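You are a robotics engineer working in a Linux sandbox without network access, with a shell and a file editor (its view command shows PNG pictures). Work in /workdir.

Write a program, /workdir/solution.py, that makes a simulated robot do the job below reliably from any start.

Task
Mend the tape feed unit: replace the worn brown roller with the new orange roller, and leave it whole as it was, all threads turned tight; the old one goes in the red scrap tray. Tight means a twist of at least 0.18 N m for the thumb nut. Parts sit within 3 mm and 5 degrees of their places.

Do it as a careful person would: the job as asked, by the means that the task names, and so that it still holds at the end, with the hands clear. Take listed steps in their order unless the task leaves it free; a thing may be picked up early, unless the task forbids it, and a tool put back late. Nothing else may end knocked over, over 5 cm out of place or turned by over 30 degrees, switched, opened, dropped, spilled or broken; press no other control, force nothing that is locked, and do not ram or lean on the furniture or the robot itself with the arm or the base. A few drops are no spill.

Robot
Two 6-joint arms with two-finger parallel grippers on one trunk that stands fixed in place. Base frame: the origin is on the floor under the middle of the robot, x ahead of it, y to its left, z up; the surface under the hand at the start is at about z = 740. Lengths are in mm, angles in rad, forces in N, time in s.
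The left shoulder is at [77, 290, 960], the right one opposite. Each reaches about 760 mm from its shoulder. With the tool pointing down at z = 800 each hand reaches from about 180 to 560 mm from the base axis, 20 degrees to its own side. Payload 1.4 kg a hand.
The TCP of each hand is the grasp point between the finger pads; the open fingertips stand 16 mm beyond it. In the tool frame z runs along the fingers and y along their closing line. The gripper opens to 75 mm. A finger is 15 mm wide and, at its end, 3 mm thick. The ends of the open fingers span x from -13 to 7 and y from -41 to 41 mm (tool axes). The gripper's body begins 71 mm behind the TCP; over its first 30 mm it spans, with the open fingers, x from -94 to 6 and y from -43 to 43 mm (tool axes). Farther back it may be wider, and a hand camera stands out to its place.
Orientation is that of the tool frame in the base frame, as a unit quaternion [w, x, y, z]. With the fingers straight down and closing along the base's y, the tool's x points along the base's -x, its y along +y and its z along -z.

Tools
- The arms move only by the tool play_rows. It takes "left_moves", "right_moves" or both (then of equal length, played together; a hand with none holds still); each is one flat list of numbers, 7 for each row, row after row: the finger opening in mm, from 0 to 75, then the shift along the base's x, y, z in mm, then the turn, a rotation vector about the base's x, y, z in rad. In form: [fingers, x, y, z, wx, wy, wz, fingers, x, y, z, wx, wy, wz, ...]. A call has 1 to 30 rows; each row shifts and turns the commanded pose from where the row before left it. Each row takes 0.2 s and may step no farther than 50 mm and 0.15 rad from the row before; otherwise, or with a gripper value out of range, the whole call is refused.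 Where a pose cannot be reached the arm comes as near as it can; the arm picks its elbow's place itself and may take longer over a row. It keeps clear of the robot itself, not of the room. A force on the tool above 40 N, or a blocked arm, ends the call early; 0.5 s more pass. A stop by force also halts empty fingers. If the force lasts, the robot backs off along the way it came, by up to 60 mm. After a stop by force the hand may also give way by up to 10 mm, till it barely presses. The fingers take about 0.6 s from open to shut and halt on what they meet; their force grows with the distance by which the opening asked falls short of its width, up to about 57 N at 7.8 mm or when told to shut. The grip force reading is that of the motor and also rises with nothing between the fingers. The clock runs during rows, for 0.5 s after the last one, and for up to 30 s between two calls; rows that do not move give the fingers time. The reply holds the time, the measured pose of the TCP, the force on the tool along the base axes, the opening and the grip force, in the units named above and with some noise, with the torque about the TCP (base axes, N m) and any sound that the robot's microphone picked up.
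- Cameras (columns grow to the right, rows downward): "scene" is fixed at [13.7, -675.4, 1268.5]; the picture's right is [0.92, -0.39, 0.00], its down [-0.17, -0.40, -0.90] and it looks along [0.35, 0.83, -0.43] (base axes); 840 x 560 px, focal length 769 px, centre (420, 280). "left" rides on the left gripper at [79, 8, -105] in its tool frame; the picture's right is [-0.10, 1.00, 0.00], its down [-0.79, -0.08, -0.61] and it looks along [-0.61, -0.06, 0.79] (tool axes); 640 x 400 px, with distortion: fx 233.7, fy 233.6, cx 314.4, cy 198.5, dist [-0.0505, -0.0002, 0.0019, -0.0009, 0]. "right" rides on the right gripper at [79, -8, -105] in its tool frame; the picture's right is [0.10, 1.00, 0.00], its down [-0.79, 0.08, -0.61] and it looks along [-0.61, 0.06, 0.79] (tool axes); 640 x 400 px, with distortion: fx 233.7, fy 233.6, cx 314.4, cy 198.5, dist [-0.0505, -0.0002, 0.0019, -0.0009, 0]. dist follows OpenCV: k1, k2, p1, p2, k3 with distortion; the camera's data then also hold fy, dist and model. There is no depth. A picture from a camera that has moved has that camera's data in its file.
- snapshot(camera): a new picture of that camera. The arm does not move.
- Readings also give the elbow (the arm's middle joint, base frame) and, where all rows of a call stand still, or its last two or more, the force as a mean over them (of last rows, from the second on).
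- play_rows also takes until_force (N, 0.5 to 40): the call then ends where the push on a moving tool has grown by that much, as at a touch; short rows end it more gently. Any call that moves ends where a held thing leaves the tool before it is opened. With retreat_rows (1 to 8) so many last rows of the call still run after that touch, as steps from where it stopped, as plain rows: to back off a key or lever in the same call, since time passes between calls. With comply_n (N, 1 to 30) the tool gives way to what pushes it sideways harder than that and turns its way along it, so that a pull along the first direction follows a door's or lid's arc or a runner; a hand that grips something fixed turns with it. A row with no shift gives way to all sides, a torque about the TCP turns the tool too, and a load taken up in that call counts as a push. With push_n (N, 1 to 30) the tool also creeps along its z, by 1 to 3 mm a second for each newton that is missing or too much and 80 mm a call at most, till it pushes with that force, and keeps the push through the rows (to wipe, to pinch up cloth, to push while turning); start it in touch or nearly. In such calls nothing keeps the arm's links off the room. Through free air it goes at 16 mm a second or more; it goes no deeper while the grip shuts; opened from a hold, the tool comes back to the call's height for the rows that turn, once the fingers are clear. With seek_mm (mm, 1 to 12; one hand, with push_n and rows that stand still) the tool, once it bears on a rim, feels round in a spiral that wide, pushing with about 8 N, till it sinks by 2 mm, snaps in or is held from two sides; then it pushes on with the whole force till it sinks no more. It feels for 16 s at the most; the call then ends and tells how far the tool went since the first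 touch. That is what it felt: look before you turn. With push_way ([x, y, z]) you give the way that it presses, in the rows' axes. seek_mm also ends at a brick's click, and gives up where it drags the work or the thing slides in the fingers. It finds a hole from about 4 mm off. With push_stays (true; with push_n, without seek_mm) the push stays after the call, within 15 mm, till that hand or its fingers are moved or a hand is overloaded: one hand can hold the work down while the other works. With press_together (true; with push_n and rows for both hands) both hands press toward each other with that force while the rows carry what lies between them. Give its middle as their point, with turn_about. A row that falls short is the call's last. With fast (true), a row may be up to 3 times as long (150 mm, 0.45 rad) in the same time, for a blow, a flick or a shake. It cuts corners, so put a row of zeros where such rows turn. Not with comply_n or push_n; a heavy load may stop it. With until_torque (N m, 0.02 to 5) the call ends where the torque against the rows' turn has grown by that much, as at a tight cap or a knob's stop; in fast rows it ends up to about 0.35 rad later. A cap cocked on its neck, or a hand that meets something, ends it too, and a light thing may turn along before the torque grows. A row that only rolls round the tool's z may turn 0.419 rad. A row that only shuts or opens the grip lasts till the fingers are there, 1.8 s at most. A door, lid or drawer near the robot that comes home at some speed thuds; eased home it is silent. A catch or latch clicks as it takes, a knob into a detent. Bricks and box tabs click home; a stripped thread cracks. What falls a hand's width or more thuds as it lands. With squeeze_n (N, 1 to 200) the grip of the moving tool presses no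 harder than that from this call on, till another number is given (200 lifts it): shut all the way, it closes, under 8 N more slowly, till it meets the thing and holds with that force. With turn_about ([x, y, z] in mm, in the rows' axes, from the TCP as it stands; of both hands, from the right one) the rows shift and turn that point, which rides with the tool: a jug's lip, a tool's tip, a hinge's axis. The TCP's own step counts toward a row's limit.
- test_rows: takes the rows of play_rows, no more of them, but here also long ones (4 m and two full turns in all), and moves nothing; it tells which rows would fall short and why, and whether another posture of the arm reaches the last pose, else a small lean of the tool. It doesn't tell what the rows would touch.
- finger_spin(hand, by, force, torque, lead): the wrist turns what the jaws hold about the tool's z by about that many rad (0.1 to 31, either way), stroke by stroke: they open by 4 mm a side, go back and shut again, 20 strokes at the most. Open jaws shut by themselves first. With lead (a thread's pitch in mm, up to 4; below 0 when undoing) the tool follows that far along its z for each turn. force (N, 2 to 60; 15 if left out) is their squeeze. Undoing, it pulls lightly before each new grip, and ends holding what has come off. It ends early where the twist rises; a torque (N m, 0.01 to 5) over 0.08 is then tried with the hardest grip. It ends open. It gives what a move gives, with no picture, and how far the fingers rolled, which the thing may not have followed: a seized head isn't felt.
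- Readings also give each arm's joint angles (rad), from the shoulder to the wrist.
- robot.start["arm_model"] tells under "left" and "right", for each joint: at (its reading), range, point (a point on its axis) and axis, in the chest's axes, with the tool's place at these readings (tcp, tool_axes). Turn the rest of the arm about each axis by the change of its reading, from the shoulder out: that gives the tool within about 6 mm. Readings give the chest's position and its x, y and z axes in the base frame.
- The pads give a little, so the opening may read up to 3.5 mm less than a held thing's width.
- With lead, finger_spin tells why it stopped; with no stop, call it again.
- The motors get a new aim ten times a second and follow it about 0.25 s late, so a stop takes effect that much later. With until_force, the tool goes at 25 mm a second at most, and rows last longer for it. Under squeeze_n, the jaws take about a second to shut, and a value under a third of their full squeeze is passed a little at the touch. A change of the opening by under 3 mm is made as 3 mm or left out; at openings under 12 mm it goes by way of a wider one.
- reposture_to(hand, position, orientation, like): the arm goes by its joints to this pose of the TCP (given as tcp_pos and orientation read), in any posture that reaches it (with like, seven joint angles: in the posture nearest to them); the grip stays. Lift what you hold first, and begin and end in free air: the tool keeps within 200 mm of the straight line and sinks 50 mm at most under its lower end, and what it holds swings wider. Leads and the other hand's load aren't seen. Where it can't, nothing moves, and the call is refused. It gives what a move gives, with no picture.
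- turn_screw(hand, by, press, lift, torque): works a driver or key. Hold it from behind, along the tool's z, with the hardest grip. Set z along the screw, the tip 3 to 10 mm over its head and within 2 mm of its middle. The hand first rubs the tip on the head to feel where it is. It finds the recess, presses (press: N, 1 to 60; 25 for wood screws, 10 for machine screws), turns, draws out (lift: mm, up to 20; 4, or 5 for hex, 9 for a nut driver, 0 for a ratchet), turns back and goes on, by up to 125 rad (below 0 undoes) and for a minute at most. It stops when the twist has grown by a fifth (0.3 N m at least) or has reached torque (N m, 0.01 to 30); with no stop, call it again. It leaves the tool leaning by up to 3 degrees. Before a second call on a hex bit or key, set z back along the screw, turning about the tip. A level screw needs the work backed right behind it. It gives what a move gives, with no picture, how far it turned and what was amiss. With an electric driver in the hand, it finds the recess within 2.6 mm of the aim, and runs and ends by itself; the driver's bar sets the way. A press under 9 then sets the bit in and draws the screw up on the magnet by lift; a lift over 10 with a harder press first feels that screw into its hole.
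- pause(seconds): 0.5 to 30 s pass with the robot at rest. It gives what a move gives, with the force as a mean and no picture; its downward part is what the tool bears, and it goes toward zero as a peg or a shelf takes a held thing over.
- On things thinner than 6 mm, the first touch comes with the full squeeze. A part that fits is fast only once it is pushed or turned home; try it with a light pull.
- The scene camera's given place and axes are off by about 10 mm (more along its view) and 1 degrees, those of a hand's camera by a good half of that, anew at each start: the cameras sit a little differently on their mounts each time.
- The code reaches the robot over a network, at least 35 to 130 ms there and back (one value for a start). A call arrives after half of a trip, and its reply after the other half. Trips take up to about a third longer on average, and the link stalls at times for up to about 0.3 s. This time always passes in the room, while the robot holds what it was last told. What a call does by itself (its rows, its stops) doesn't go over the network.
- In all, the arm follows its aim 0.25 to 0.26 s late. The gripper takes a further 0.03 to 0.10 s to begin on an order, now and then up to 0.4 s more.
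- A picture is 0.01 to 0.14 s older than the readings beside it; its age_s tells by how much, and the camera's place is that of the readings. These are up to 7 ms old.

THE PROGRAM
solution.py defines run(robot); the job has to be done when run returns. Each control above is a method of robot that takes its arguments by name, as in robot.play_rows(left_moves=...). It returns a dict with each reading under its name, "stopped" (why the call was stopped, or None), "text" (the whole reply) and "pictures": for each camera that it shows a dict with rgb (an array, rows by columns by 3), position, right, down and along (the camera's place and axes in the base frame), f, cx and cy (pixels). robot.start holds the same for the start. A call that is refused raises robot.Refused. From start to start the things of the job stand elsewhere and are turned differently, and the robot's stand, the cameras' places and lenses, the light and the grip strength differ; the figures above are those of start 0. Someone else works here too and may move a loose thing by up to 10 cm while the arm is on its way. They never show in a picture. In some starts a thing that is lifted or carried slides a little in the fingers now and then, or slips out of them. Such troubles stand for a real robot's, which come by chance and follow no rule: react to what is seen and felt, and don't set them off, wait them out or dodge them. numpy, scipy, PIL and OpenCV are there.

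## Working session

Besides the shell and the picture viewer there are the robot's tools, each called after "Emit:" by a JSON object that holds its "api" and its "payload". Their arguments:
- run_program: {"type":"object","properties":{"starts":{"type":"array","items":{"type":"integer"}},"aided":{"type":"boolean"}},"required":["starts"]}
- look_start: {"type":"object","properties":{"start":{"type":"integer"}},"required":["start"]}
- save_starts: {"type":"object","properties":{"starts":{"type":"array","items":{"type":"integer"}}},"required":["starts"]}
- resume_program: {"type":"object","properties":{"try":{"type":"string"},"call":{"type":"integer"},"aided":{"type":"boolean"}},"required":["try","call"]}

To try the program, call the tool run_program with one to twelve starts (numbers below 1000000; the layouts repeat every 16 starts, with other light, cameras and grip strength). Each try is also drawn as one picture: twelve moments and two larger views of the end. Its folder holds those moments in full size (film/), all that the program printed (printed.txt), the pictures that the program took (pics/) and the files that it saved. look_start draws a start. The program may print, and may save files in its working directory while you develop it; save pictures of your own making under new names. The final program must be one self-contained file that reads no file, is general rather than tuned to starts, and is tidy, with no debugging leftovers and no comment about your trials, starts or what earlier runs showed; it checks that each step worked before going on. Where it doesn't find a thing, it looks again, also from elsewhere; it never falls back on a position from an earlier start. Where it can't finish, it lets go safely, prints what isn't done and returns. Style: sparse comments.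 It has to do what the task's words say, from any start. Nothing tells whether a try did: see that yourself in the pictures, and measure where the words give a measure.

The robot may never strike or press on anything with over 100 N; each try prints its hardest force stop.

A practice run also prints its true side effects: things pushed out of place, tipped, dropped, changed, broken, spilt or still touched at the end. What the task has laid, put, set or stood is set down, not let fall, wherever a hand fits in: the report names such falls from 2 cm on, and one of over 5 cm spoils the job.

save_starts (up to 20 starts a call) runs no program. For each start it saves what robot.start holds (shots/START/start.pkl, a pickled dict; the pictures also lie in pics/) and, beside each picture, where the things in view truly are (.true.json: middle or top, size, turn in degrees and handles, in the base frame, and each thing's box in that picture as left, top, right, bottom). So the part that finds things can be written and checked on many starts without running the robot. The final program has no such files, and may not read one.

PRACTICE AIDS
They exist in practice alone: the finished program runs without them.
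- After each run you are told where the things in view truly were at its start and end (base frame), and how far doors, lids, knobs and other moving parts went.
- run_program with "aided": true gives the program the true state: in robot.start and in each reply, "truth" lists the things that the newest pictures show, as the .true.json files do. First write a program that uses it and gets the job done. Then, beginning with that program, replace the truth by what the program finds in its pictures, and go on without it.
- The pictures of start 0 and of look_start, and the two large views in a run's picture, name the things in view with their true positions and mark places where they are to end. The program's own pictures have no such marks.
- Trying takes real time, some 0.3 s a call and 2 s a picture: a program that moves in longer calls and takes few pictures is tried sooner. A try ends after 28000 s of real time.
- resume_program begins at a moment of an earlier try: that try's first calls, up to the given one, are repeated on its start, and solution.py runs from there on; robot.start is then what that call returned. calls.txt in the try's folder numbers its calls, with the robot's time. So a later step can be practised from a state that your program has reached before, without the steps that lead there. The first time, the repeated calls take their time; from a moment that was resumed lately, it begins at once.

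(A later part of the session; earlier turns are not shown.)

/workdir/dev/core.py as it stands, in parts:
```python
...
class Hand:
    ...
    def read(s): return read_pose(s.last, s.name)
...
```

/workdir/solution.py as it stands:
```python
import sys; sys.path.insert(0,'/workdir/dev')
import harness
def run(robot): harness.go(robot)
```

```bash
cd /workdir; sed -n 560,1080p dev/main.py
```

```text
            if score[i] < 15:
                return
            yield upright((*CELLS[i], z), yaws[best[i]])
            score[np.linalg.norm(CELLS - CELLS[i], axis=2) < 0.8 * thing.width] = 0


# The robot

class Arm:
    """Kinematics, to tell beforehand which poses can be reached."""

    def __init__(self, start, name):
        model, chest = start['arm_model'][name], np.array(start['chest position'])
        self.live = np.ptp(model['range'], axis=1) > 0
        self.at, self.range, self.axis = (np.array(model[key])[self.live] for key in ('at', 'range', 'axis'))
        self.point = np.array(model['point'])[self.live] + chest
        self.tool = pose(model['tcp'] + chest, Rotation.from_matrix(np.transpose(model['tool_axes'])).as_matrix())

    def forward(self, q):
        R, t, axes, points = np.tile(np.eye(3), (len(q), 1, 1)), np.zeros((len(q), 3)), [], []
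        for i, (axis, point) in enumerate(zip(self.axis, self.point)):
            axes.append(R @ axis)
            points.append(R @ point + t)
            R = R @ turn(np.outer(q[:, i] - self.at[i], axis))
            t = points[-1] - R @ point
        return R @ self.tool[:3, 3] + t, R @ self.tool[:3, :3], np.stack(axes, 1), np.stack(points, 1)

    def solve(self, T):
        """The joint angles for each pose, and how far they stay from their limits; below 0 it is out of reach."""
        d, d0 = T[:, :2, 3] - self.point[0, :2], self.point[3, :2] - self.point[0, :2]
        q = np.tile([0, 0.5, 1.8, 0.9, 1.57, 0], (len(T), 1))
        q[:, 0] = self.at[0] + self.axis[0, 2] * (np.arctan2(d[:, 1], d[:, 0]) - np.arctan2(d0[1], d0[0]))
        _, R, axes, _ = self.forward(q)
        q[:, 5] = (rotvec(T[:, :3, :3] @ R.swapaxes(1, 2)) * axes[:, 5]).sum(1)
        for _ in range(9):
            p, R, axes, points = self.forward(q)
            error = np.c_[(T[:, :3, 3] - p) / 300, rotvec(T[:, :3, :3] @ R.swapaxes(1, 2))]
            J = np.concatenate([np.cross(axes, p[:, None] - points) / 300, axes], 2)
            step = np.linalg.solve(J @ J.swapaxes(1, 2) + 1e-4 * np.eye(6), J @ error[..., None])
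            q = q + np.clip(step[..., 0], -0.5, 0.5)
        margin = np.minimum(q - self.range[:, 0], self.range[:, 1] - q).min(1)
        return q, np.where(np.linalg.norm(error, axis=1) < 2e-3, margin, -1)


def camera_pose(picture):
    axes = np.array([picture['right'], picture['down'], picture['along']]).T
    return pose(picture['position'], Rotation.from_matrix(axes).as_matrix())


def hand_points(opening):
    """Points on the fingers, the body and the camera, in the tool's frame."""
    edge = np.vstack([line(a, b, 5, 0)[0] for a, b in zip(FINGER[:-1], FINGER[1:])])
    outer = np.c_[edge[:, 0], np.interp(edge[:, 2], FINGER[:4, 2], FINGER[:4, 1]), edge[:, 2]]
    finger = np.vstack([edge, outer, grid([6, -25, -55], [31], [-55, -72])]) + [0, opening / 2, 0]
    body = grid([-94, -75, -55], [-43, -20, 0, 20, 43], [-50, -100])
    camera, wrist = grid([40, 70, 100], [-28, 0, 28], [-85, -120]), grid([-80, -10], [-35, 35], [-140, -180])
    return np.vstack([finger, finger * [1, -1, 1], body, camera, wrist])


class Hand:
    """All poses given and taken are true ones; shift and tilt lead from the arm's readings to those."""

    def __init__(self, robot, name):
        self.robot, self.name, self.side = robot, name, 1 if name == 'left' else -1
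        self.arm = Arm(robot.start, name)
        self.shift, self.tilt = np.zeros(3), np.eye(3)
        self.note(robot.start)
        self.aim, self.opening = self.reading, float(np.clip(self.width, 0, 75))
        self.mount = inv(camera_pose(robot.start['pictures'][name])) @ self.reading
        self.tool, self.gains, self.short, self.barred = None, None, False, []
        self.part, self.grasp, self.holding = None, None, False
        self.rest_pose = hand_pose(np.array([300, 380 * self.side, 970]), 0, 0)

    def note(self, reply):
        w, x, y, z = reply[self.name + '_orientation']
        self.reading = pose(reply[self.name + '_tcp_pos'], Rotation.from_quat([x, y, z, w]).as_matrix())
        self.width = reply[self.name + '_grip_width']
        self.joints = np.array(reply[self.name + '_joint angles'])[self.arm.live]
        self.push, self.torque = reply[self.name + '_wrist_force'][2], reply[self.name + '_wrist_torque'][2]

    def to_true(self, T):
        R = self.tilt @ T[:3, :3]
        return pose(apply(T, WRIST) + self.shift - R @ WRIST, R)

    def to_reading(self, T):
        R = self.tilt.T @ T[:3, :3]
        return pose(apply(T, WRIST) - self.shift - R @ WRIST, R)

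    def pose(self):
        return self.to_true(self.reading)

    def correct(self, T):
        self.shift, self.tilt = apply(T, WRIST) - apply(self.reading, WRIST), T[:3, :3] @ self.reading[:3, :3].T

    def margin(self, poses):
        return self.arm.solve(np.array([self.to_reading(T) for T in poses]))[1]

    def unwound(self, yaw):
        middle = -self.side * np.pi / 4
        return middle + wrap(yaw - middle)

    def calibrate(self, view):
        """Finds the tool in the camera's frame from the open fingers, and the colour cast from their grey."""
        across = np.arange(-14, 14.1, 1.5)
        fit = view.fit(fingers_outline(self.width), np.eye(4), self.mount, [4, 4, 9, 0.007, 0.007, 0.007],
                       grid(across, across, np.arange(-24, 31, 3)), swell=0.3)
        if fit.match > 0.85:
            view.hide_hand(fit.pose, self.width)
            cast = view.rgb[cv2.erode(view.hidden, np.ones((15, 15))) > 0].mean(0) / FINGER_GREY
            self.tool, self.gains = fit.pose, cast[1] / cast
        return self.tool is not None

    def picture(self):
        picture = self.robot.snapshot(camera=self.name)['pictures'][self.name]
        self.reading = camera_pose(picture) @ self.mount
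        return picture

    def play(self, steps, **options):
        """Plays (opening, pose) rows, where a pose of None stands still. Tells whether the call was stopped."""
        for first in range(0, len(steps), 30):
            rows, aim = [], self.aim
            for opening, T in steps[first:first + 30]:
                T = aim if T is None else self.to_reading(T)
                rows += [opening, *(T[:3, 3] - aim[:3, 3]), *rotvec(T[:3, :3] @ aim[:3, :3].T)]
                aim = T
            try:
                reply = self.robot.play_rows(**{self.name + '_moves': [round(float(v), 5) for v in rows]}, **options)
            except self.robot.Refused as refusal:
                raise Setback(f'a move was refused ({refusal})') from None
            self.note(reply)
            self.short = any('out of reach' in key for key in reply)
            self.aim, self.opening = self.reading if reply['stopped'] or self.short else aim, opening
            if self.holding and (self.width < self.span() - 7 or 'left the tool' in (reply['stopped'] or '')):
                self.holding, self.part.pose, self.part.lost = False, self.load_pose(), True
                raise Setback(f'the {self.part.name} slipped out of the fingers')
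            if reply['stopped'] or self.short:
                return bool(reply['stopped'])
        return False

    def way(self, goals, step, turn_step=0.135):
        A, poses = self.to_true(self.aim), []
        for B in goals:
            spin = (self.unwound(yaw_of(B)) - self.unwound(yaw_of(A))) * UP
            d, w = B[:3, 3] - A[:3, 3], rotvec(turn(-spin) @ B[:3, :3] @ A[:3, :3].T)
            n = int(np.ceil(max(np.linalg.norm(d) / step, (abs(spin[2]) + np.linalg.norm(w)) / turn_step, 1e-9)))
            poses += [pose(A[:3, 3] + d * t, turn(spin * t) @ turn(w * t) @ A[:3, :3]) for t in np.arange(1, n + 1) / n]
            A = B
        return poses

    def move(self, *goals, step=35, opening=None):
        """A move through free air. The aim is drawn toward the reading, so that errors after stops die away."""
        opening = self.opening if opening is None else opening
        if self.play([(opening, T) for T in self.way(goals, step)]):
            raise Setback(f'the {self.name} hand met something')
        miss = np.linalg.norm(self.pose()[:3, 3] - goals[-1][:3, 3])
        if miss > 25 or self.short and (miss > 6 or angle(self.pose(), goals[-1]) > 0.1):
            self.barred.append(goals[-1])
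            raise Setback(f'the {self.name} hand fell short')
        lag = self.reading[:3, 3] - self.aim[:3, 3], rotvec(self.reading[:3, :3] @ self.aim[:3, :3].T)
        self.aim = pose(self.aim[:3, 3] + 0.3 * lag[0], turn(0.3 * lag[1]) @ self.aim[:3, :3])

    def route(self, goal):
        """Straight to the goal where the arm can follow that line, else by its joints."""
        if self.margin(self.way([goal], 35)).min() > 0.03:
            return [goal]
        end = self.arm.solve(self.to_reading(goal)[None])[0][0]
        points, turns, _, _ = self.arm.forward(np.linspace(self.joints, end, 9)[1:-1])
        return [aloft(self.to_true(pose(p, R))) for p, R in zip(points, turns)] + [goal]

    def travel(self, goal, opening=None):
        here = self.pose()
        if apart(here, goal) < 15 and abs(wrap(yaw_of(goal) - yaw_of(here))) < 0.3:
            return self.move(goal, opening=opening)
        if aloft(here)[2, 3] > here[2, 3] + 5:
            self.move(aloft(here))
        self.move(*self.route(aloft(goal)), goal, opening=opening)

    def sink(self, depth, step=3.0, give=3.5):
        """Goes down step by step till the hand bears on something, by its lag and its push. Tells whether it does."""
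        start, push, aim = self.pose()[2, 3], self.push, self.to_true(self.aim)
        for d in np.arange(step, depth + step, step):
            stopped = self.play([(self.opening, raised(aim, -d))])
            sunk = start - self.pose()[2, 3]
            if stopped or d - sunk + (self.push - push) / 4 > give:
                self.play([(self.opening, raised(aim, -sunk - 1))])
                return True
        return False

    def pull(self, height, force):
        """Goes up, and tells how far the hand has followed."""
        start, aim = self.pose()[2, 3], self.to_true(self.aim)
        goal = raised(aim, start + height - aim[2, 3])
        self.play([(self.opening, T) for T in self.way([goal], 2.5)], until_force=force)
        return self.pose()[2, 3] - start

    def comes_free(self):
        return self.pull(13, 22) > 5.5

    def rest(self):
        if apart(self.pose(), self.rest_pose) > 40:
            self.travel(self.rest_pose)

    def prepare(self, part):
        self.part, self.grasp = part, part.grasp

    def span(self):
        return self.part.span(self.grasp)

    def barely_holds(self):
        return apply(inv(self.grasp), PAD)[2] > self.part.height + 2.5

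    def load_pose(self):
        return self.pose() @ self.grasp

    def pose_for(self, T, yaw):
        return tool_pose(self.part, self.grasp, T, yaw)

    def shut(self, before=(), squeeze=None):
        squeeze = self.part.squeeze if squeeze is None else squeeze
        stopped = self.play([*before, (0, None)], squeeze_n=squeeze, fast=bool(before))
        self.part.missed = self.width < 5
        if stopped or abs(self.width - self.span()) > 4:
            self.release()
            self.part.lost, self.part.mounted = True, False
            raise Setback(f'the fingers missed the {self.part.name}')

    def release(self):
        if self.holding:
            self.holding, self.part.pose = False, self.load_pose()
        self.play([(self.part.opening, None)])

    def arc(self, T, start, end, rise=0.0):
        """Rows that turn the hand about the part at T."""
        n = int(np.ceil(abs(end - start) / 0.42))
        return [self.pose_for(raised(T, rise * t), start + (end - start) * t) for t in np.arange(1, n + 1) / n]


# The job

class Job:
    def __init__(self, robot):
        self.hands = [Hand(robot, 'left'), Hand(robot, 'right')]
        self.table, self.room = np.zeros(CELLS.shape[:2], bool), None
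        self.unit, self.tray, self.bridge = Unit('tape feed unit'), Tray('scrap tray'), Bridge('bridge')
        self.new = Roller('orange roller', [(0.31, 0.15), (1.2, 0.7)])
        self.worn = Roller('worn roller', [(0.08, 0.08), (0.36, 0.4)])
        self.nuts = [Nut('thumb nut'), Nut('thumb nut')]
        self.parts = [self.new, self.worn, self.bridge, *self.nuts]
        self.setbacks, self.dice = 0, np.random.default_rng(0)

    def other(self, hand):
        return self.hands[hand is self.hands[0]]

    def nearest_hand(self, thing):
        return min(self.hands, key=lambda hand: apart(hand.pose(), thing.pose))

    # Seeing

    def look(self, hand):
        """Takes a picture, and sets the hand's pose and the place of its load right by it."""
        picture = hand.picture()
        if hand.tool is None and not hand.calibrate(View(picture)):
            return None
        view = View(picture, hand.gains)
        view.hide_hand(hand.tool, hand.width)
        if hand.holding:
            self.check_load(hand, view)
            view.cover(view.hidden, apply(hand.tool @ hand.grasp, hand.part.corners()))
        if self.unit.pose is not None and apart(hand.pose(), self.unit.pose) < 175:
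            view.sighted = self.sight(hand, view)
        view.place = hand.pose() @ inv(hand.tool)
        return view

    def sight(self, hand, view):
        A, B, across = hand.tool, inv(hand.pose()) @ self.unit.pose, np.arange(-24, 24.1, 2)
        fit = view.fit(self.unit.outline, A, B, [4, 4, 4, 0.015, 0.015, 0.015], reaches=(8, 5, 3, 2, 2), swell=0.3)
        if fit.match < 0.88 and hand.pose()[2, 3] > PLATE + 30:
            again = view.fit(self.unit.outline, A, B, [10, 10, 10, 0.06, 0.06, 0.06],
                             grid(across, across, [-10, 0, 10]), (10, 10, 8, 5, 3, 2, 2), swell=0.3)
            fit = again if again.match > max(fit.match, 0.8) else fit
        if fit.match < (0.62 if fit.main > 0.88 else 0.72) or fit.seen < 0.35:
            return False
        hand.correct(self.unit.pose @ inv(fit.pose) @ hand.tool)
        return True

    def check_load(self, hand, view):
        A, B = hand.tool @ pose(hand.grasp[:3, 3]), pose(R=hand.grasp[:3, :3])
        spread = [4, 0.5, 4, 0.01, 0.05, 0.01]
        fit = view.fit(hand.part.outline, A, B, spread)
        if fit.match < 0.85:
            again = view.fit(hand.part.outline, A, B, spread, grid(np.arange(-15, 15.1), [0], [-6, -3, 0, 3, 6, 9]))
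            fit = max(fit, again, key=lambda f: f.match)
        view.load_seen = fit.match > 0.72 and fit.seen > 0.3
        if view.load_seen:
            hand.grasp = inv(hand.tool) @ fit.pose

    def look_at_unit(self, hand):
        view = self.look(hand)
        if not view.sighted:
            raise Setback('the unit does not show clearly')
        return view

    def spot_unit(self, hand, view):
        near, arrow = np.arange(-9, 9.1, 1.5), line((-26, 0, 0), (-41, 0, 0), 7)[0]
        half_turn = upright((0, 0, 0), np.pi)
        for guess in view.blobs(self.unit, PLATE, view.hidden, 0.25, 3):
            T, spread = inv(view.place) @ guess, [15, 15, 20, 0.06, 0.06, 0.08]
            T = view.fit(self.unit.outline, T, np.eye(4), spread, grid(near, near, [0]), (8, 8, 5, 3)).pose
            for side in (T, T @ half_turn):
                if not view.tint(side, arrow)[0] > 0.25:
                    continue
                fit = view.fit(self.unit.outline, side, np.eye(4), spread)
                if fit.match > 0.85 and fit.seen > 0.5:
                    if self.unit.pose is None:
                        self.lay_out(hand.reading, inv(fit.pose) @ hand.tool)
                    hand.correct(self.unit.pose @ inv(fit.pose) @ hand.tool)
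                    view.place = hand.pose() @ inv(hand.tool)
                    return True
        return False

    def lay_out(self, reading, tool_on_unit):
        yaw = wrap(yaw_of(reading) - yaw_of(tool_on_unit))
        yaw = yaw if abs(yaw) > 0.12 else 0.0  # a smaller turn is within the error of the readings
        x, y, _ = apply(reading, WRIST) - turn(yaw * UP) @ apply(tool_on_unit, WRIST)
        self.unit.pose = upright((x, y, PLATE), yaw)
        self.seat(self.bridge, 0, BRIDGE_SEAT, STUD_TOP)
        self.seat(self.worn, AXLE, 0, AXLE_TOP)
        for nut, y in zip(self.nuts, (-STUD, STUD)):
            self.seat(nut, y, NUT_SEAT, STUD_TOP)

    def seat(self, part, y, z, entry):
        part.pose = part.seat = self.unit.pose @ pose((0, y, z))
        part.entry, part.mounted = entry - z, True

    def unit_boxes(self):
        """The body, the lugs and what stands on the plate."""
        spans = [((-50, -85, -40), (50, 85, 0)), ((-12, -107, -40), (12, 107, -33)), ((-5, -21, 0), (5, 21, AXLE_TOP))]
        for r, top in ((7, BRIDGE_SEAT), (3, STUD_TOP)):
            spans += [((-r, y - r, 0), (r, y + r, top)) for y in (-STUD, STUD)]
        y = -(inv(self.unit.pose) @ self.worn.seat)[1, 3]
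        spans.append(((-15, y - 15, 0), (15, y + 15, 29)))
        return [(self.unit.pose, *span) for span in spans] + [part.box() for part in self.parts if part.mounted]

    def masked(self, view, boxes):
        mask = view.hidden.copy()
        for T, low, high in boxes:
            view.cover(mask, apply(inv(view.place) @ T, grid(*zip(low, high))))
        return mask

    def levels(self, thing):
        """The heights at which the thing may lie, each with the boxes that may hide it there and with its support."""
        boxes, above = self.unit_boxes(), [part.box() for part in (self.bridge, *self.nuts) if part.mounted]
        levels = {TABLE: (boxes, None), PLATE: (above, boxes[0])}
        if self.bridge.mounted and thing in self.nuts:
            levels[PLATE + NUT_SEAT] = above[1:], above[0]
        return levels

    def footings(self, view, thing):
        """Where patches of the thing's colour are, other than its twin."""
        z, eye = 0.6 * thing.height, view.place[:3, 3]
        twins = [apply(part.pose, part.middle) - eye for part in self.parts
                 if type(part) is type(thing) and part is not thing and part.pose is not None and not part.lost]
        for floor, (boxes, support) in self.levels(thing).items():
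            if support is None or thing.lost and view.sighted:
                for T in view.blobs(thing, floor + z, self.masked(view, boxes), 0 if support else 0.3):
                    ray = (T[:3, 3] - eye) / np.linalg.norm(T[:3, 3] - eye)
                    least = 18 if view.sighted else 0.09 * np.linalg.norm(T[:3, 3] - eye)
                    if (all(np.linalg.norm(np.cross(ray, twin)) > least for twin in twins)
                            and (support is None or box_gap(T[:3, 3] - (z + 2) * UP, support) < 3)):
                        yield raised(T, -z)

    def fits_at(self, view, thing, footing):
        """Fits of the thing at the footing, each the best of the ways in which it may rest: merit, share seen, pose."""
        X, eye = apply(raised(footing, 3), thing.hull), view.place[:3, 3]
        boxes = [box for box in self.obstacles([thing])[1:] if not thing.round or between(box, eye, X).any()]
        near = np.arange(-9, 9.1, 1.5) * (1 if thing.round else 1.6)
        spread = [10, 10, 2 if view.sighted else 8, 0.02, 0.02, 0.3]
        for hiding, outline in product([boxes, []] if boxes else [[]], thing.loose_outlines()):
            A, mask, fits = inv(view.place) @ footing, self.masked(view, hiding), []
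            for B in thing.ways_to_rest():
                fit = view.fit(outline, A, B, spread, grid(near, near, [0]), mask=mask, swell=0.35, within=1)
                fits.append((fit.merit + 0.04 * (not fits), fit, B))
                if not 0.1 < fits[0][0] < 0.99:
                    break
            merit, fit, B = max(fits, key=lambda entry: entry[0])
            if not thing.has_tint(view, fit.pose):
                return
            yield merit, fit.seen, level(view.place @ fit.pose @ inv(B)) @ B

    def spot_bridge(self, view):
        """It may lie or hang anyhow, and white on white, so it is found by its holes."""
        bridge, fits = self.bridge, []
        top = pose(bridge.height * UP)
        for guess in [bridge.pose @ top, *view.rows_of_holes(bridge.pose)]:
            for roll in (0, 0.4, -0.4):
                fits.append(view.fit(bridge.outline, inv(view.place) @ guess @ pose(R=turn([0, roll, 0])), inv(top),
                                     [6, 6, 6, 0.08, 0.2, 0.05], swell=0.35, within=1))
        fit = max(fits, key=lambda f: f.merit * (f.seen > 0.45))
        holes = view.fit(bridge.holes, fit.pose, np.eye(4), [0.3] * 3 + [0.002] * 3, reaches=(2,), swell=0.35, within=1)
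        if fit.match < 0.6 or fit.seen < 0.45 or holes.match < 0.75 or holes.seen < 0.45:
            return False
        T = view.place @ fit.pose
        ends = apply(inv(bridge.seat) @ T, [(0, -STUD, 0), (0, STUD, 0)])
        bridge.pose, bridge.lost = level(T) if T[2, 2] > 0.995 else T, False
        if abs(abs(ends[:, :2]) - [0, STUD]).max() < 2.5 and abs(ends[:, 2] - 4).max() < 8:
            bridge.pose, bridge.mounted = raised(bridge.seat, ends[:, 2].mean()), True
        return True

    def spot_bridge_on_edge(self, view):
        bridge, rail = self.bridge, BridgeOnEdge('bridge')
        across = grid(np.arange(-4, 4.1), [0], [0])
        for T in view.blobs(rail, TABLE + rail.height, self.masked(view, self.unit_boxes()), 0.6, 2):
            fit = view.fit(rail.outline, inv(view.place) @ raised(T, -rail.height), np.eye(4),
                           [5, 0.1, 2, 0.01, 0.01, 0.1], across, swell=0.5, within=1)
            if fit.match > 0.85 and fit.seen > 0.7 and apart(T, bridge.pose) < 240:
                bridge.pose, bridge.lost = level(view.place @ fit.pose) @ bridge.resting(turn([0, np.pi / 2, 0])), False
                return True
        return False

    def spot(self, view, thing):
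        """Looks for the thing where it was, then elsewhere, the nearest first."""
        if thing is self.bridge:
            return (self.spot_bridge(view) or self.spot_bridge_on_edge(view)
                    or thing.lost and self.spot_at_home(view, thing))
        if thing.lost and self.spot_at_home(view, thing):
            return True
        if thing.pose is not None and not thing.lost:
            x, y, z = thing.footing()
            z = min(self.levels(thing), key=lambda floor: abs(floor - z))
            footing = upright((x, y, z), 0 if thing.round else yaw_of(thing.pose))
            for merit, seen, T in self.fits_at(view, thing, footing):
                same = abs(T[2, 2] - thing.pose[2, 2]) < 0.1 and apart(T, thing.pose) < 8
                if merit > (0.7 if same and seen > 0.5 else 0.8) and seen > (0.22 if same else 0.5):
                    thing.pose = T
                    return True
        found = []
        for footing in sorted(self.footings(view, thing), key=lambda T: thing.pose is None or apart(T, thing.pose)):
            for merit, seen, T in self.fits_at(view, thing, footing):
                if merit > 0.8 and seen > 0.6 or merit > 0.93 and seen > 0.5:
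                    found.append((merit + 0.3 * seen, T))
                    break
            if found and found[-1][0] > 1.15:
                break
        if found:
            thing.pose, thing.lost = max(found, key=lambda entry: entry[0])[1], False
        return bool(found)

    def spot_at_home(self, view, part):
        """Tells whether a lost part has landed on its pin, or in the tray if it is the worn roller."""
        lift = None if part.seat is None or not view.sighted else self.lift_on_pin(view, part)
        if lift is not None:
            part.pose, part.lost, part.mounted = raised(part.seat, lift), False, True
        elif part is self.worn and self.worn_in_tray(view):
            part.pose, part.lost = raised(self.tray.pose, 4), False
        return not part.lost

    def lift_on_pin(self, view, part):
        """How far the part sits above its seat, or None if it isn't on its pin."""
        fit = view.fit(part.outline, inv(view.place) @ part.seat, np.eye(4), [0.7, 0.7, 8, 0.01, 0.01, 0.01],
                       grid([0], [0], np.arange(-2, part.entry + 1, 0.5)))
        if fit.match > (0.6 if part.round else 0.5) and fit.seen > 0.35 and part.has_tint(view, fit.pose):
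            return (inv(part.seat) @ view.place @ fit.pose)[2, 3]
        return None

    def viewpoints(self, hand, around=None):
        poses = []
        if around is not None:
            x = min(around[0, 3], self.unit.pose[0, 3] + 20)
            for dx, dy, yaw in [(0, 0, 0), (30, 0, 1.7), (30, 0, -1.7), (-60, 130, 0), (-60, -130, 0),
                                (60, 0, 1.7), (60, 0, -1.7)]:
                poses.append(hand_pose(np.array([max(x + dx, 240), around[1, 3] + dy, TABLE + 180]), yaw))
        for x, y, yaw in [(310, 130, 0), (300, 380, 0), (240, 200, 0), (400, 150, -1.2), (420, 380, 0), (330, 0, -0.8)]:
            poses.append(hand_pose(np.array([x, y * hand.side, 970]), yaw * hand.side, 0 if x < 320 else LEAN))
        if self.tray.pose is not None:
            poses.append(hand_pose(self.tray.pose[:3, 3] + 140 * UP, -np.pi / 2))
        return [T for T, margin in zip(poses, hand.margin(poses)) if margin > 0.05]

    def find(self, hand, thing, view=None):
        """Finds the thing, looking from more places if need be."""
        if self.spot(self.look(hand) if view is None else view, thing):
            return
        thing.lost = thing.pose is not None and thing in self.parts
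        for seeker in [hand] if hand.holding else [hand, self.other(hand)]:
            self.other(seeker).rest()
            for T in self.viewpoints(seeker, thing.pose):
                seeker.travel(T)
                if self.spot(self.look(seeker), thing):
                    return
        raise Impasse(f'the {thing.name} is nowhere to be seen')

    def look_closer(self, hand, part):
        if not part.mounted and apart(hand.pose(), part.pose) > 60:
            self.other(hand).rest()
            hand.travel(self.viewpoints(hand, part.pose)[0])
            self.spot(self.look(hand), part)

    def map_table(self, view):
        u, shown = view.from_above(TABLE, view.hidden)
        self.table |= shown & view.green(u) & (np.linalg.norm(CELLS - view.place[:2, 3], axis=2) < 450)
        points = np.dstack([CELLS, np.full(self.table.shape, TABLE + 1)])
        disc = cv2.getStructuringElement(cv2.MORPH_ELLIPSE, (21, 21))
        known = self.table | (box_gap(points, self.unit_boxes()[0]) < 25)
        if self.tray.pose is not None:
            known |= box_gap(points, self.tray.box()) < 25
        known = cv2.morphologyEx(known.astype(np.uint8), cv2.MORPH_CLOSE, disc)
        self.room = CELL * (distance_transform_edt(known) - distance_transform_edt(1 - known))

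    def survey(self):
        for hand in self.hands[::-1]:
            for T in self.viewpoints(hand):
                hand.travel(T, 75)
                view = self.look(hand)
                if view and self.spot_unit(hand, view):
                    break
            else:
                raise Setback(f'the {hand.name} camera does not find the unit')
            self.take_stock(view)
            hand.travel(hand.rest_pose, 0)
            self.take_stock(self.look(hand))
        for thing in (self.tray, self.new):
            if thing.pose is None:
```

```bash
cd /workdir; sed -n 1080,1613p dev/main.py
```

```text
            if thing.pose is None:
                self.find(self.hands[0], thing)

    def take_stock(self, view):
        for thing in (self.tray, self.new):
            if thing.pose is None:
                self.spot(view, thing)
        self.map_table(view)

    # Planning

    def loose_parts(self):
        return [part for part in self.parts if part.pose is not None and not part.mounted and not part.lost]

    def obstacles(self, but=()):
        trunk = np.eye(4), (-300, -600, 0), (162, 600, 865)
        things = [t for t in (self.tray, *self.loose_parts()) if t.pose is not None and t not in but]
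        return [trunk, *self.unit_boxes(), *(thing.box() for thing in things)]

    def hidden_share(self, hand, part, poses):
        """How much of the part the camera would not see, with the tool just over each pose."""
        eyes = np.array([(raised(P, CLOSE) @ inv(hand.mount))[:3, 3] for P in poses])
        points = apply(poses[0], PAD) + grid([-7, 7], [-7, 7], [0])
        return np.mean([np.any([between(box, X, eyes) for box in self.obstacles([part])], 0) for X in points], 0)

    def rate(self, hand, part, poses, but=(), seated=False, shut=False):
        """The merit of each pose of the tool at the part. After setbacks, chance has a say, so that tries differ."""
        margin = np.minimum(hand.margin(poses), hand.margin([aloft(P) for P in poses]))
        merit, fair = 40 * np.minimum(margin, 0.35), margin > 0.07
        if hand.holding:
            yaws = hand.unwound(np.array([yaw_of(P) for P in (hand.pose(), *poses)]))
            merit -= (2 if part.round else 30) * abs(yaws[1:] - yaws[0])
        if not seated:
            points = hand_points(0 if shut else part.opening)
            X = np.array([apply(raised(P, 3), points) for P in poses])
            gap = np.min([box_gap(X, box).min(1) for box in self.obstacles(but if shut else [part, *but])], 0)
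            past_table = np.minimum(cell_value(self.room, X) + 0.5 * (X[..., 2] - TABLE), 0).min(1)
            merit += np.minimum(gap, 25) - 25 + 0.5 * past_table + self.setbacks * self.dice.random(len(poses))
            merit -= 0 if hand.holding else 150 * self.hidden_share(hand, part, poses) ** 2
            fair &= [all(apart(P, T) > 50 or angle(P, T) > 0.35 for T in hand.barred) for P in poses]
            fair &= (gap > (10 if hand.holding else 2)) & (X[..., 2].min(1) > min(TABLE, part.footing()[2]))
        return np.where(fair, merit, -np.inf)

    def best_grip(self, hand, part, T, but=(), grasp=None):
        """The best yaw of the hand for the part at T, after its merit; None if there is none."""
        seated = part.seat is not None and apart(T, part.seat) < 1 and T[2, 3] > PLATE - 5
        free = part.round and not seated
        yaws = hand.unwound(np.arange(24) * np.pi / 12 if free else yaw_of(T) + np.array([-1, 1]) * np.pi / 2)
        poses = [tool_pose(part, part.grasp if grasp is None else grasp, T, yaw) for yaw in yaws]
        merit = self.rate(hand, part, poses, but, seated)
        if not (part.round or seated or hand.holding):  # the bridge is to go back the same way round
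            home = [tool_pose(part, part.grasp, part.seat, yaw) for yaw in yaws]
            merit -= 25 * np.isinf(self.rate(hand, part, home, seated=True))
        return (merit.max(), yaws[merit.argmax()]) if np.isfinite(merit.max()) else None

    def any_grip(self, part):
        """The hand and the grip for a part however it lies, best such that it can be stood up."""
        options = []
        yaws = np.arange(24) * np.pi / 12 if part.round else yaw_of(part.pose) + np.array([-1, 1]) * np.pi / 2
        for hand in self.hands:
            grips = [(*grip, *offset) for grip in grid(hand.unwound(yaws), part.leans) for offset in part.offsets]
            poses = [part.grip_pose(*grip) for grip in grips]
            for P, (_, lean, along, across), merit in zip(poses, grips, self.rate(hand, part, poses)):
                needed = part.upright_lean(inv(P) @ part.pose)
                tilt_left = np.pi if needed is None else abs(needed - np.clip(needed, *part.leans[[0, -1]]))
                merit -= 60 * tilt_left + 10 * abs(lean - LEAN) + 0.25 * abs(along) + 1.2 * abs(across)
                options.append((merit, hand, yaw_of(P), lean, along, across))
        merit, *grip = max(options, key=lambda option: option[0])
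        return grip if np.isfinite(merit) else None

    def free_places(self, hand, taker):
        """Pose and yaw for the load at bare places from which the taker can pick it again, the nearest first."""
        part, here = hand.part, hand.load_pose()
        needed = part.upright_lean(hand.grasp)
        lean = LEAN if needed is None else np.clip(needed, *part.leans[[0, -1]])
        rest = part.resting((hand_pose(UP, np.pi / 2, lean) @ hand.grasp)[:3, :3]) if part.round else np.eye(4)
        hollow = self.unit.pose, (-62, -50, -45), (62, 50, 0)  # no finger could follow a small part under the plate

        def cost(T):
            cramped = max(290 - T[0, 3], 0) + 2 * part.round * max(100 - box_gap(T[:3, 3], hollow), 0)
            return apart(T, here) + 0.5 * apart(T, self.unit.pose) + 2 * cramped

        offsets = grid(np.arange(-270, 30, 15), np.arange(-360, 361, 15), [TABLE - PLATE])
        places = sorted((self.unit.pose @ pose(offset) for offset in offsets), key=cost)
        spine = line((0, -part.length / 2, 0), (0, part.length / 2, 0), 9, part.width / part.length / 2)[0]
        X = np.array([apply(T, spine + 5 * UP) for T in places])
        gaps = [box_gap(X, box) for box in self.obstacles([part])]
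        gaps += [box_gap(X, p.box()) - 15 for p in self.loose_parts() if p is not part]
        gaps = np.min(gaps, (0, 2))
        for least_gap, least_merit in ((45, -5), (25, -25), (15, -np.inf)):
            for T, points, gap in zip(places, X, gaps):
                if gap > least_gap and cell_value(self.room, points).min() > 35:
                    grips = [self.best_grip(hand, part, T @ rest, grasp=hand.grasp), self.best_grip(taker, part, T)]
                    if all(grips) and min(grips)[0] > least_merit:
                        yield T @ rest, grips[0][1]

    def swing(self, hand, nut):
        """The widest run of yaws through which the hand can turn the nut."""
        yaws = -hand.side * np.pi / 4 + np.radians(np.arange(-175, 176, 5))
        poses = [tool_pose(nut, nut.grasp, nut.seat, yaw) for yaw in yaws]
        fair = np.minimum(hand.margin(poses), hand.margin([aloft(T) for T in poses])) > 0.08
        ends = np.flatnonzero(np.diff(np.r_[0, fair, 0])).reshape(-1, 2)
        return max(((yaws[a], yaws[b - 1]) for a, b in ends), key=np.ptp, default=(0, 0))

    def nut_hand(self, nut):
        hand = max(self.hands, key=lambda h: np.ptp(self.swing(h, nut)) - 0.002 * apart(h.rest_pose, nut.seat))
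        if np.ptp(self.swing(hand, nut)) < 1:
            raise Impasse('no hand can turn the thumb nut')
        return hand

    def best_hand(self, part, goal, but=()):
        """The hand that reaches the goal; if both do, one that reaches the part as well."""
        def merit(hand):
            grips = [self.best_grip(hand, part, T, but) for T in (goal, level(part.pose))]
            at_work = 0.01 * apart(hand.pose(), hand.rest_pose)
            return [grip is not None for grip in grips], sum(grip[0] for grip in grips if grip) + at_work

        hand = max(self.hands, key=merit)
        if not merit(hand)[0][0]:
            raise Impasse(f'no hand gets at the place of the {part.name}')
        return hand

    # Picking and placing

    def reach_in(self, hand, T, yaw):
        """Brings the open fingers round a part that sits on the unit."""
        goal = hand.pose_for(T, yaw)
        hand.travel(aloft(goal), hand.part.opening)
        self.look_at_unit(hand)
        hand.move(raised(goal, 20))
        view = self.look_at_unit(hand)
        hand.move(raised(goal, 14), goal, step=8)
        return view

    def grip_for(self, hand, part, T, but=()):
        grip = self.best_grip(hand, part, T, but)
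        if grip is None:
            raise Setback(f'the {hand.name} hand has no room for the {part.name}')
        return grip[1]

    def close_in(self, hand, part, yaw, lean=LEAN, along=0.0, across=0.0):
        """Brings the open fingers round a loose part, unless it lies otherwise than was thought."""
        at, tilt = part.footing(), part.pose[2, 2]

        def as_thought():
            return np.linalg.norm(part.footing() - at) < 20 and abs(part.pose[2, 2] - tilt) < 0.1 and not part.mounted

        hovers = [aloft(part.grip_pose(yaw, a, along)) for a in (max(lean, LEAN), lean)]
        hand.travel(hovers[0] if hand.margin(hovers)[0] > 0.05 else hovers[1], part.opening)
        self.find(hand, part)
        if not as_thought():
            return False
        self.other(hand).rest()
        hand.travel(raised(part.grip_pose(yaw, lean, along, across), CLOSE), part.opening)
        at = part.footing()
        if not self.spot(self.look(hand), part) and not self.setbacks:
            raise Setback(f'the {part.name} does not show from close by')
        if not as_thought():
            return False
        goal = part.grip_pose(yaw, lean, along, across)
        hand.move(raised(goal, 22), raised(goal, 9), step=10)
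        hand.aim = hand.reading
        hand.move(raised(goal, 1.8), step=3)
        if part.missed:
            hand.sink(12)
        hand.grasp = inv(part.grip_pose(yaw, lean, along)) @ part.pose
        return True

    def pick(self, hand, part, yaw, *grip):
        self.other(hand).rest()
        hand.prepare(part)
        if part.mounted:
            self.reach_in(hand, part.pose, yaw)
        elif not self.close_in(hand, part, yaw, *grip):
            return False
        hand.shut()
        hand.holding, mounted, part.mounted = True, part.mounted, False
        if mounted and hand.pull(part.entry + 8, 30) < part.entry:
            hand.sink(part.entry + 10, give=9)
            hand.release()
            part.pose, part.mounted = part.seat, True
            raise Setback(f'the {part.name} sticks')
        hand.move(aloft(hand.pose()), step=20)
        return True

    def fetch(self, hand, part):
        """Gets the part into this hand. If it has fallen over or is out of reach, it is first put somewhere better."""
        for _ in range(10):
            grip = part.stands() and self.best_grip(hand, part, part.pose)
            if not grip:
                self.shift(part, hand)
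            elif self.pick(hand, part, grip[1]):
                return
        raise Setback(f'the {part.name} cannot be picked')

    def shift(self, part, taker=None):
        if part.mounted:
            hand = self.best_hand(part, part.pose)
            grip = hand, self.grip_for(hand, part, part.pose)
        else:
            grip = None if part.on_edge() else self.any_grip(part)
        if grip is None:
            self.nudge(part)
        elif self.pick(grip[0], part, *grip[1:]):
            self.park(grip[0], taker)

    def plan_nudge(self, part):
        """The hand, its pose with the fingertips beside the part, and the stroke that gains the most room."""
        X, boxes, footing = apply(part.pose, part.hull), self.obstacles([part]), part.footing()
        ways = circle(1, 0, n=12 if part.round else 2 if part.on_edge() else 4)[0] @ turn(-yaw_of(part.pose) * UP)
        length = 32 if footing[2] < TABLE + 20 else 12
        slants = np.vstack([(0, 0, 0), circle(0.35, 0, n=8)[0], circle(0.65, 0, n=8)[0]])
        turns = [turn(slant) @ hand_pose(UP, yaw, 0)[:3, :3] for slant in slants for yaw in np.arange(12) * np.pi / 6]

        def gaps(shift):
            return np.min([box_gap(X + shift + 3 * UP, box) for box in boxes] + [cell_value(self.room, X + shift)], 0)

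        for way in sorted(ways, key=lambda way: -np.minimum([gaps(k * length * way) for k in (1, 2, 3)], 60).mean()):
            if gaps(length * way).min() < min(gaps(0).min(), 0) - 3:
                continue
            tip, stroke = footing + (((X - footing) @ way).min() - 14) * way + 2 * UP, (14 + length) * way
            starts = [pose(tip - TIP * R[:, 2], R) for R in turns]
            merits = np.array([self.rate(hand, part, starts, shut=True) - [60 * P[2, 2] for P in starts]
                               + self.rate(hand, part, [pose(stroke) @ P for P in starts], [part], shut=True)
                               for hand in self.hands])
            if np.isfinite(merits.max()):
                return self.hands[merits.max(1).argmax()], starts[merits.max(0).argmax()], stroke
        raise Setback(f'no hand gets at the {part.name}')

    def nudge(self, part):
        """The shut fingertips push a hemmed-in part into the open, or lay the bridge flat."""
        hand, start, stroke = self.plan_nudge(part)
        at = part.footing()
        self.other(hand).rest()
        hand.prepare(part)
        hand.travel(aloft(start), 0)
        for height in (35, 8):
            self.spot(self.look(hand), part)
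            if np.linalg.norm(part.footing() - at) > 20:
                return
            hand.move(pose(part.footing() - at + height * UP) @ start, step=12)
        hand.sink(18)
        start = raised(hand.to_true(hand.aim), 17 if part.on_edge() else 2)
        hand.play([(0, T) for T in hand.way([start, pose(stroke) @ start], 5)], until_force=18)
        hand.move(pose(-0.15 * stroke + 10 * UP) @ hand.pose(), aloft(hand.pose()), step=15)
        hand.release()
        self.find(hand, part)

    def set_down(self, hand, T, yaw):
        hand.move(aloft(hand.pose_for(T, yaw)), hand.pose_for(raised(T, 9), yaw), step=20)
        if not hand.sink(apply(hand.pose(), PAD)[2] - TABLE + 15):
            raise Setback(f'the {hand.part.name} found no footing')
        hand.release()
        hand.move(aloft(hand.pose()))

    def park(self, hand, taker=None):
        part = hand.part
        for T, yaw in self.free_places(hand, taker or hand):
            hovers = [aloft(hand.pose_for(T @ pose((x, 0, 0)), yaw)) for x in ([0] if part.round else [45, -45])]
            hand.travel(hovers[np.minimum(hand.margin(hovers), 0.15).argmax()])
            if self.is_bare(self.look(hand), part, T):
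                self.set_down(hand, T, yaw)
                return self.find(hand, part)
        raise Impasse(f'there is no room to put the {part.name} down')

    def is_bare(self, view, part, T):
        u, shown = view.from_above(TABLE, self.masked(view, self.obstacles([part])[1:]))
        half = np.array([part.width, part.length, 0]) / 2
        shown &= box_gap(np.dstack([CELLS, np.full(shown.shape, TABLE)]), (level(T), -half, half + UP)) < 15
        white = (view.pixel(view.layers['white'], u) > 150) & ~view.green(u)
        taken = shown & (white | (view.pixel(view.layers['warm'], u) > 25))
        if taken.sum() * CELL ** 2 < 120:
            return True
        self.room = np.minimum(self.room, CELL * distance_transform_edt(~taken))
        return False

    def line_up(self, hand, T, yaw):
        """Brings the load to T, each time from above, so that the arm's lag is the same and drops out."""
        for slack in (0.6, 0.6, 0.7, 0.9, 1.2, 1.5, 1.8):
            hand.move(hand.pose_for(raised(T, 6), yaw), hand.pose_for(T, yaw), step=4)
            self.look_at_unit(hand)
            hand.aim = hand.reading
            error = inv(hand.pose_for(T, yaw) @ hand.grasp) @ hand.load_pose()
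            if np.linalg.norm(error[:2, 3]) < slack and (hand.part.round or abs(yaw_of(error)) < slack / 85):
                return

    def offers(self, hand, yaw):
        """Holds the load over its pins again and again, a little nearer or farther along the camera's view."""
        part = hand.part
        toward = -np.array([np.cos(yaw), np.sin(yaw), 0])
        for offset in part.aims:
            if not part.round:
                hand.travel(aloft(hand.pose_for(part.seat @ pose((-85, 0, 0)), yaw)))
                if not self.look(hand).load_seen:
                    raise Setback(f'the {part.name} does not show in the fingers')
            hand.travel(aloft(hand.pose_for(part.seat, yaw)))
            self.look_at_unit(hand)
            if hand.barely_holds() or angle(hand.pose_for(part.seat, yaw), hand_pose(UP, yaw)) > 0.25:
                raise Setback(f'the {part.name} has slid in the fingers')
            self.line_up(hand, pose(offset * toward) @ raised(part.seat, part.entry + 4), yaw)
            yield
            hand.move(aloft(hand.pose()), step=15)
        raise Setback(f'the {part.name} does not go on')

    def load_lift(self, hand):
        self.look(hand)
        return (inv(hand.part.seat) @ hand.load_pose())[2, 3]

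    # The steps

    def take_off(self, part, floor=TABLE):
        """Done when the part lies at the floor's height: a nut that fell on the plate waits till the bridge is off."""
        for _ in range(5):
            if part.footing()[2] < floor + 20:
                return
            if part.mounted and part in self.nuts:
                self.park(self.unscrew(part))
            else:
                self.shift(part)
        raise Setback(f'the {part.name} is still on the unit')

    def unscrew(self, nut):
        hand = self.nut_hand(nut)
        self.other(hand).rest()
        hand.prepare(nut)
        low, high = self.swing(hand, nut)
        lift = self.lift_on_pin(self.reach_in(hand, nut.seat, low), nut) or 0.0
        back = []
        for stroke in range(int(10 * 2 * np.pi / (high - low))):
            T = raised(nut.seat, np.clip(lift, 0, THREAD_START - NUT_SEAT))
            hand.shut(back + [(nut.opening, hand.pose_for(T, low))], 200)
            before = hand.pose()[2, 3]
            end = low if stroke == 0 and lift > 4 else high  # it may already be loose
            hand.play([(0, P) for P in hand.arc(T, low, end, 7)], fast=True)
            lift += PITCH * (end - low) / (2 * np.pi)
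            if (lift > 3.5 or hand.pose()[2, 3] - before > 3) and hand.comes_free():
                hand.holding, nut.mounted = True, False
                hand.move(aloft(hand.pose()), step=20)
                return hand
            back = [(nut.opening, P) for P in [None, *hand.arc(raised(T, 4), end, low, -3.5)]]
        hand.release()
        raise Setback('the thumb nut does not come off')

    def tell_rollers_apart(self):
        hand = self.best_hand(self.worn, self.worn.seat)
        self.other(hand).rest()
        hand.prepare(self.worn)
        yaw = self.grip_for(hand, self.worn, self.worn.seat)
        hand.travel(aloft(hand.pose_for(self.worn.seat, yaw)), self.worn.opening)
        view = self.look_at_unit(hand)
        tints = {y: view.tint(inv(view.place) @ self.unit.pose, circle(12, 25, (0, y))[0]).sum() for y in (-AXLE, AXLE)}
        if not np.ptp(list(tints.values())) > 0.25:
            raise Setback('the rollers cannot be told apart')
        self.seat(self.worn, max(tints, key=tints.get), 0, AXLE_TOP)
        self.new.seat, self.new.entry = self.worn.seat, self.worn.entry

    def scrap(self):
        worn, tray = self.worn, self.tray
        if apart(worn.pose, tray.pose) < 30:
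            return
        hand = self.best_hand(worn, raised(tray.pose, 4), [tray])
        self.fetch(hand, worn)
        for _ in range(4):
            T = raised(tray.pose, 4)
            yaw = self.grip_for(hand, worn, T, [tray])
            hand.travel(aloft(hand.pose_for(T, yaw)))
            self.find(hand, tray)
            if apart(tray.pose, hand.load_pose()) < 25:
                break
        else:
            raise Setback('the tray is not where it seemed')
        self.set_down(hand, raised(tray.pose, 4), yaw)
        if not self.worn_in_tray(self.look(hand)):
            worn.lost = True
            raise Setback('the worn roller does not show in the tray')

    def worn_in_tray(self, view):
        """Tells from a steep view whether enough of the tray's inside is brown."""
        if apart(view.place, self.tray.pose) > 0.8 * (view.place[2, 3] - TABLE) or not self.spot(view, self.tray):
            return False
        X = apply(inv(view.place) @ self.tray.pose, grid(np.arange(-44, 45, 2), np.arange(-54, 55, 2), [18]))
        u = view.project(X)
        r, g, b = view.pixel(view.rgb, u[view.shown(u, view.hidden)]).T
        return 4 * ((r > g) & (r - g < 0.42 * r) & (g - b > 0.06 * r)).sum() > 400

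    def put_on(self, part):
        if part.mounted and part.pose[2, 3] < part.seat[2, 3] + 2:
            return
        hand = self.best_hand(part, part.seat)
        self.fetch(hand, part)
        for _ in self.offers(hand, self.grip_for(hand, part, part.seat)):
            hand.sink(part.entry + 14, 4, 6)
            lift = self.load_lift(hand)
            if 3 < lift < part.entry - 4:
                hand.sink(lift + 12, 4, 13)
                lift = self.load_lift(hand)
            if lift < 3:
                break
        hand.release()
        part.pose, part.mounted = part.seat, True
        hand.move(raised(hand.pose(), 25), step=12)
        hand.move(aloft(hand.pose()))
        view = self.look(hand)
        lift = self.lift_on_pin(view, part) or 0.0
        if lift > 4 or not part.has_tint(view, inv(view.place) @ part.seat):
            part.lost, part.mounted = True, False
            raise Setback(f'the {part.name} does not sit in its place')

    def screw_on(self, nut):
        hand = self.nut_hand(nut)
        low, high = self.swing(hand, nut)
        if not nut.mounted:
            self.fetch(hand, nut)
            for _ in self.offers(hand, high):
                hand.sink(15, give=5)
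                T = pose((0, 0, (inv(nut.seat) @ hand.load_pose())[2, 3] - 4)) @ nut.seat
                hand.play([(0, P) for P in hand.arc(T, high, low, -1)], fast=True)
                if not hand.comes_free():
                    break
            hand.release()
            nut.pose, nut.mounted = nut.seat, True
            hand.move(raised(hand.pose(), 25))
        self.other(hand).rest()
        hand.prepare(nut)
        self.run_down(hand, nut, low, high)
        self.tighten(hand, nut, high)
        hand.move(aloft(hand.pose()))

    def nut_lift(self, hand, nut, view, low, high):
        """How far the nut sits above its seat. Glare may hide it from one side, so others are tried too."""
        lift = self.lift_on_pin(view, nut)
        if lift is not None:
            return max(lift, 0.0)
        for yaw in np.linspace(high, low, 4)[1:]:
            hand.travel(aloft(hand.pose_for(nut.seat, yaw)))
            lift = self.lift_on_pin(self.look_at_unit(hand), nut)
            if lift is not None:
                self.reach_in(hand, raised(nut.seat, lift), high)
                return max(lift, 0.0)
        nut.lost, nut.mounted = True, False
        raise Setback('the thumb nut is not on its stud')

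    def run_down(self, hand, nut, low, high):
        view = self.reach_in(hand, raised(nut.seat, THREAD_START - NUT_SEAT), high)
        lift, back = self.nut_lift(hand, nut, view, low, high), []
        for _ in range(int(10 * 2 * np.pi / (high - low))):
            T = raised(nut.seat, lift)
            hand.shut(back + [(nut.opening, hand.pose_for(T, high))])
            stopped = hand.play([(0, P) for P in hand.arc(T, high, low, -0.5)], fast=True, until_torque=0.2)
            lift = max(lift - PITCH * (high - low) / (2 * np.pi), 0)
            back = [(nut.opening, P) for P in [None, *hand.arc(T, hand.unwound(yaw_of(hand.pose())), high)]]
            if stopped or lift == 0:
                hand.play(back, fast=True)
                lift, back = self.nut_lift(hand, nut, self.look_at_unit(hand), low, high), []
                if stopped and lift < 4.5:
                    return
        hand.release()
        raise Setback('the thumb nut does not run down')

    def tighten(self, hand, nut, high):
        """Turns till the pads slip on the nut, which keeps the thread from harm, and measures that twist."""
        for squeeze in (40, 200):
            hand.move(hand.pose_for(nut.seat, high), hand.pose_for(nut.seat, high - 0.3))
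            friction = hand.torque
            hand.shut(squeeze=squeeze)
            twists = []
            for yaw in high - 0.3 - 0.17 * np.arange(1, 9):
                hand.play([(0, T) for T in hand.way([hand.pose_for(nut.seat, yaw)], 5, 0.06)])
                twists.append(hand.torque - friction)
            hand.release()
            if sorted(twists)[-3] > 0.22:
                return
        raise Setback('the thumb nut does not get tight')

    def recover(self):
        for hand in self.hands:
            if not hand.holding and hand.part is not None and hand.opening == 0:
                hand.release()
            if apart(hand.pose(), hand.rest_pose) > 40:
                hand.move(aloft(hand.pose()), step=15)
            if hand.holding:
                self.park(hand)
        for part in self.parts:
            if part.lost:
                self.find(self.nearest_hand(part), part)
                self.look_closer(self.nearest_hand(part), part)

    def attempt(self, step):
        for self.setbacks in range(8):
            try:
                if self.setbacks:
                    self.recover()
                return step()
            except Setback as setback:
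                print(f'Trying again: {setback}.')
        raise Impasse('too many setbacks')

    def withdraw(self):
        def let_go():
            if hand.holding:
                hand.sink(hand.pose()[2, 3] - TABLE, 4, 6)
            if hand.holding or hand.part and hand.opening == 0:
                hand.release()

        for hand in sorted(self.hands, key=lambda h: h.pose()[2, 3]):
            for action in (lambda: hand.holding and self.park(hand), let_go, hand.rest):
                try:
                    action()
                except (Setback, Impasse) as trouble:
                    print(f'While withdrawing: {trouble}.')

    def run(self):
        first, second = self.nuts
        steps = [('find the unit, the new roller and the tray', self.survey),
                 ('take the first thumb nut off', lambda: self.take_off(first, PLATE)),
                 ('take the second thumb nut off', lambda: self.take_off(second, PLATE)),
                 ('take the bridge off', lambda: [self.take_off(part) for part in (self.bridge, first, second)]),
                 ('tell which roller is the worn one', self.tell_rollers_apart),
                 ('put the worn roller in the scrap tray', self.scrap),
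                 ('put the orange roller on', lambda: self.put_on(self.new)),
                 ('put the bridge back', lambda: self.put_on(self.bridge)),
                 ('screw the first thumb nut tight', lambda: self.screw_on(first)),
                 ('screw the second thumb nut tight', lambda: self.screw_on(second))]
        try:
            while steps:
                self.attempt(steps[0][1])
                print(f'Done: {steps.pop(0)[0]}.')
        except Impasse as impasse:
            print(f'Stopped, because {impasse}. Not done: {"; ".join(name for name, _ in steps)}.')
        self.withdraw()


def run(robot):
    Job(robot).run()
```

```bash
cd /workdir; cp dev/main.py solution.py; awk 'length>120' solution.py | wc -l; grep -n "open(\|pickle\|truth\|imwrite\|sleep" solution.py; python3 -m pyflakes solution.py 2>&1 | head; python3 -c "import ast;ast.parse(open('solution.py').read());print('ok')"
```

```text
0
python3.13: No module named pyflakes
ok
```

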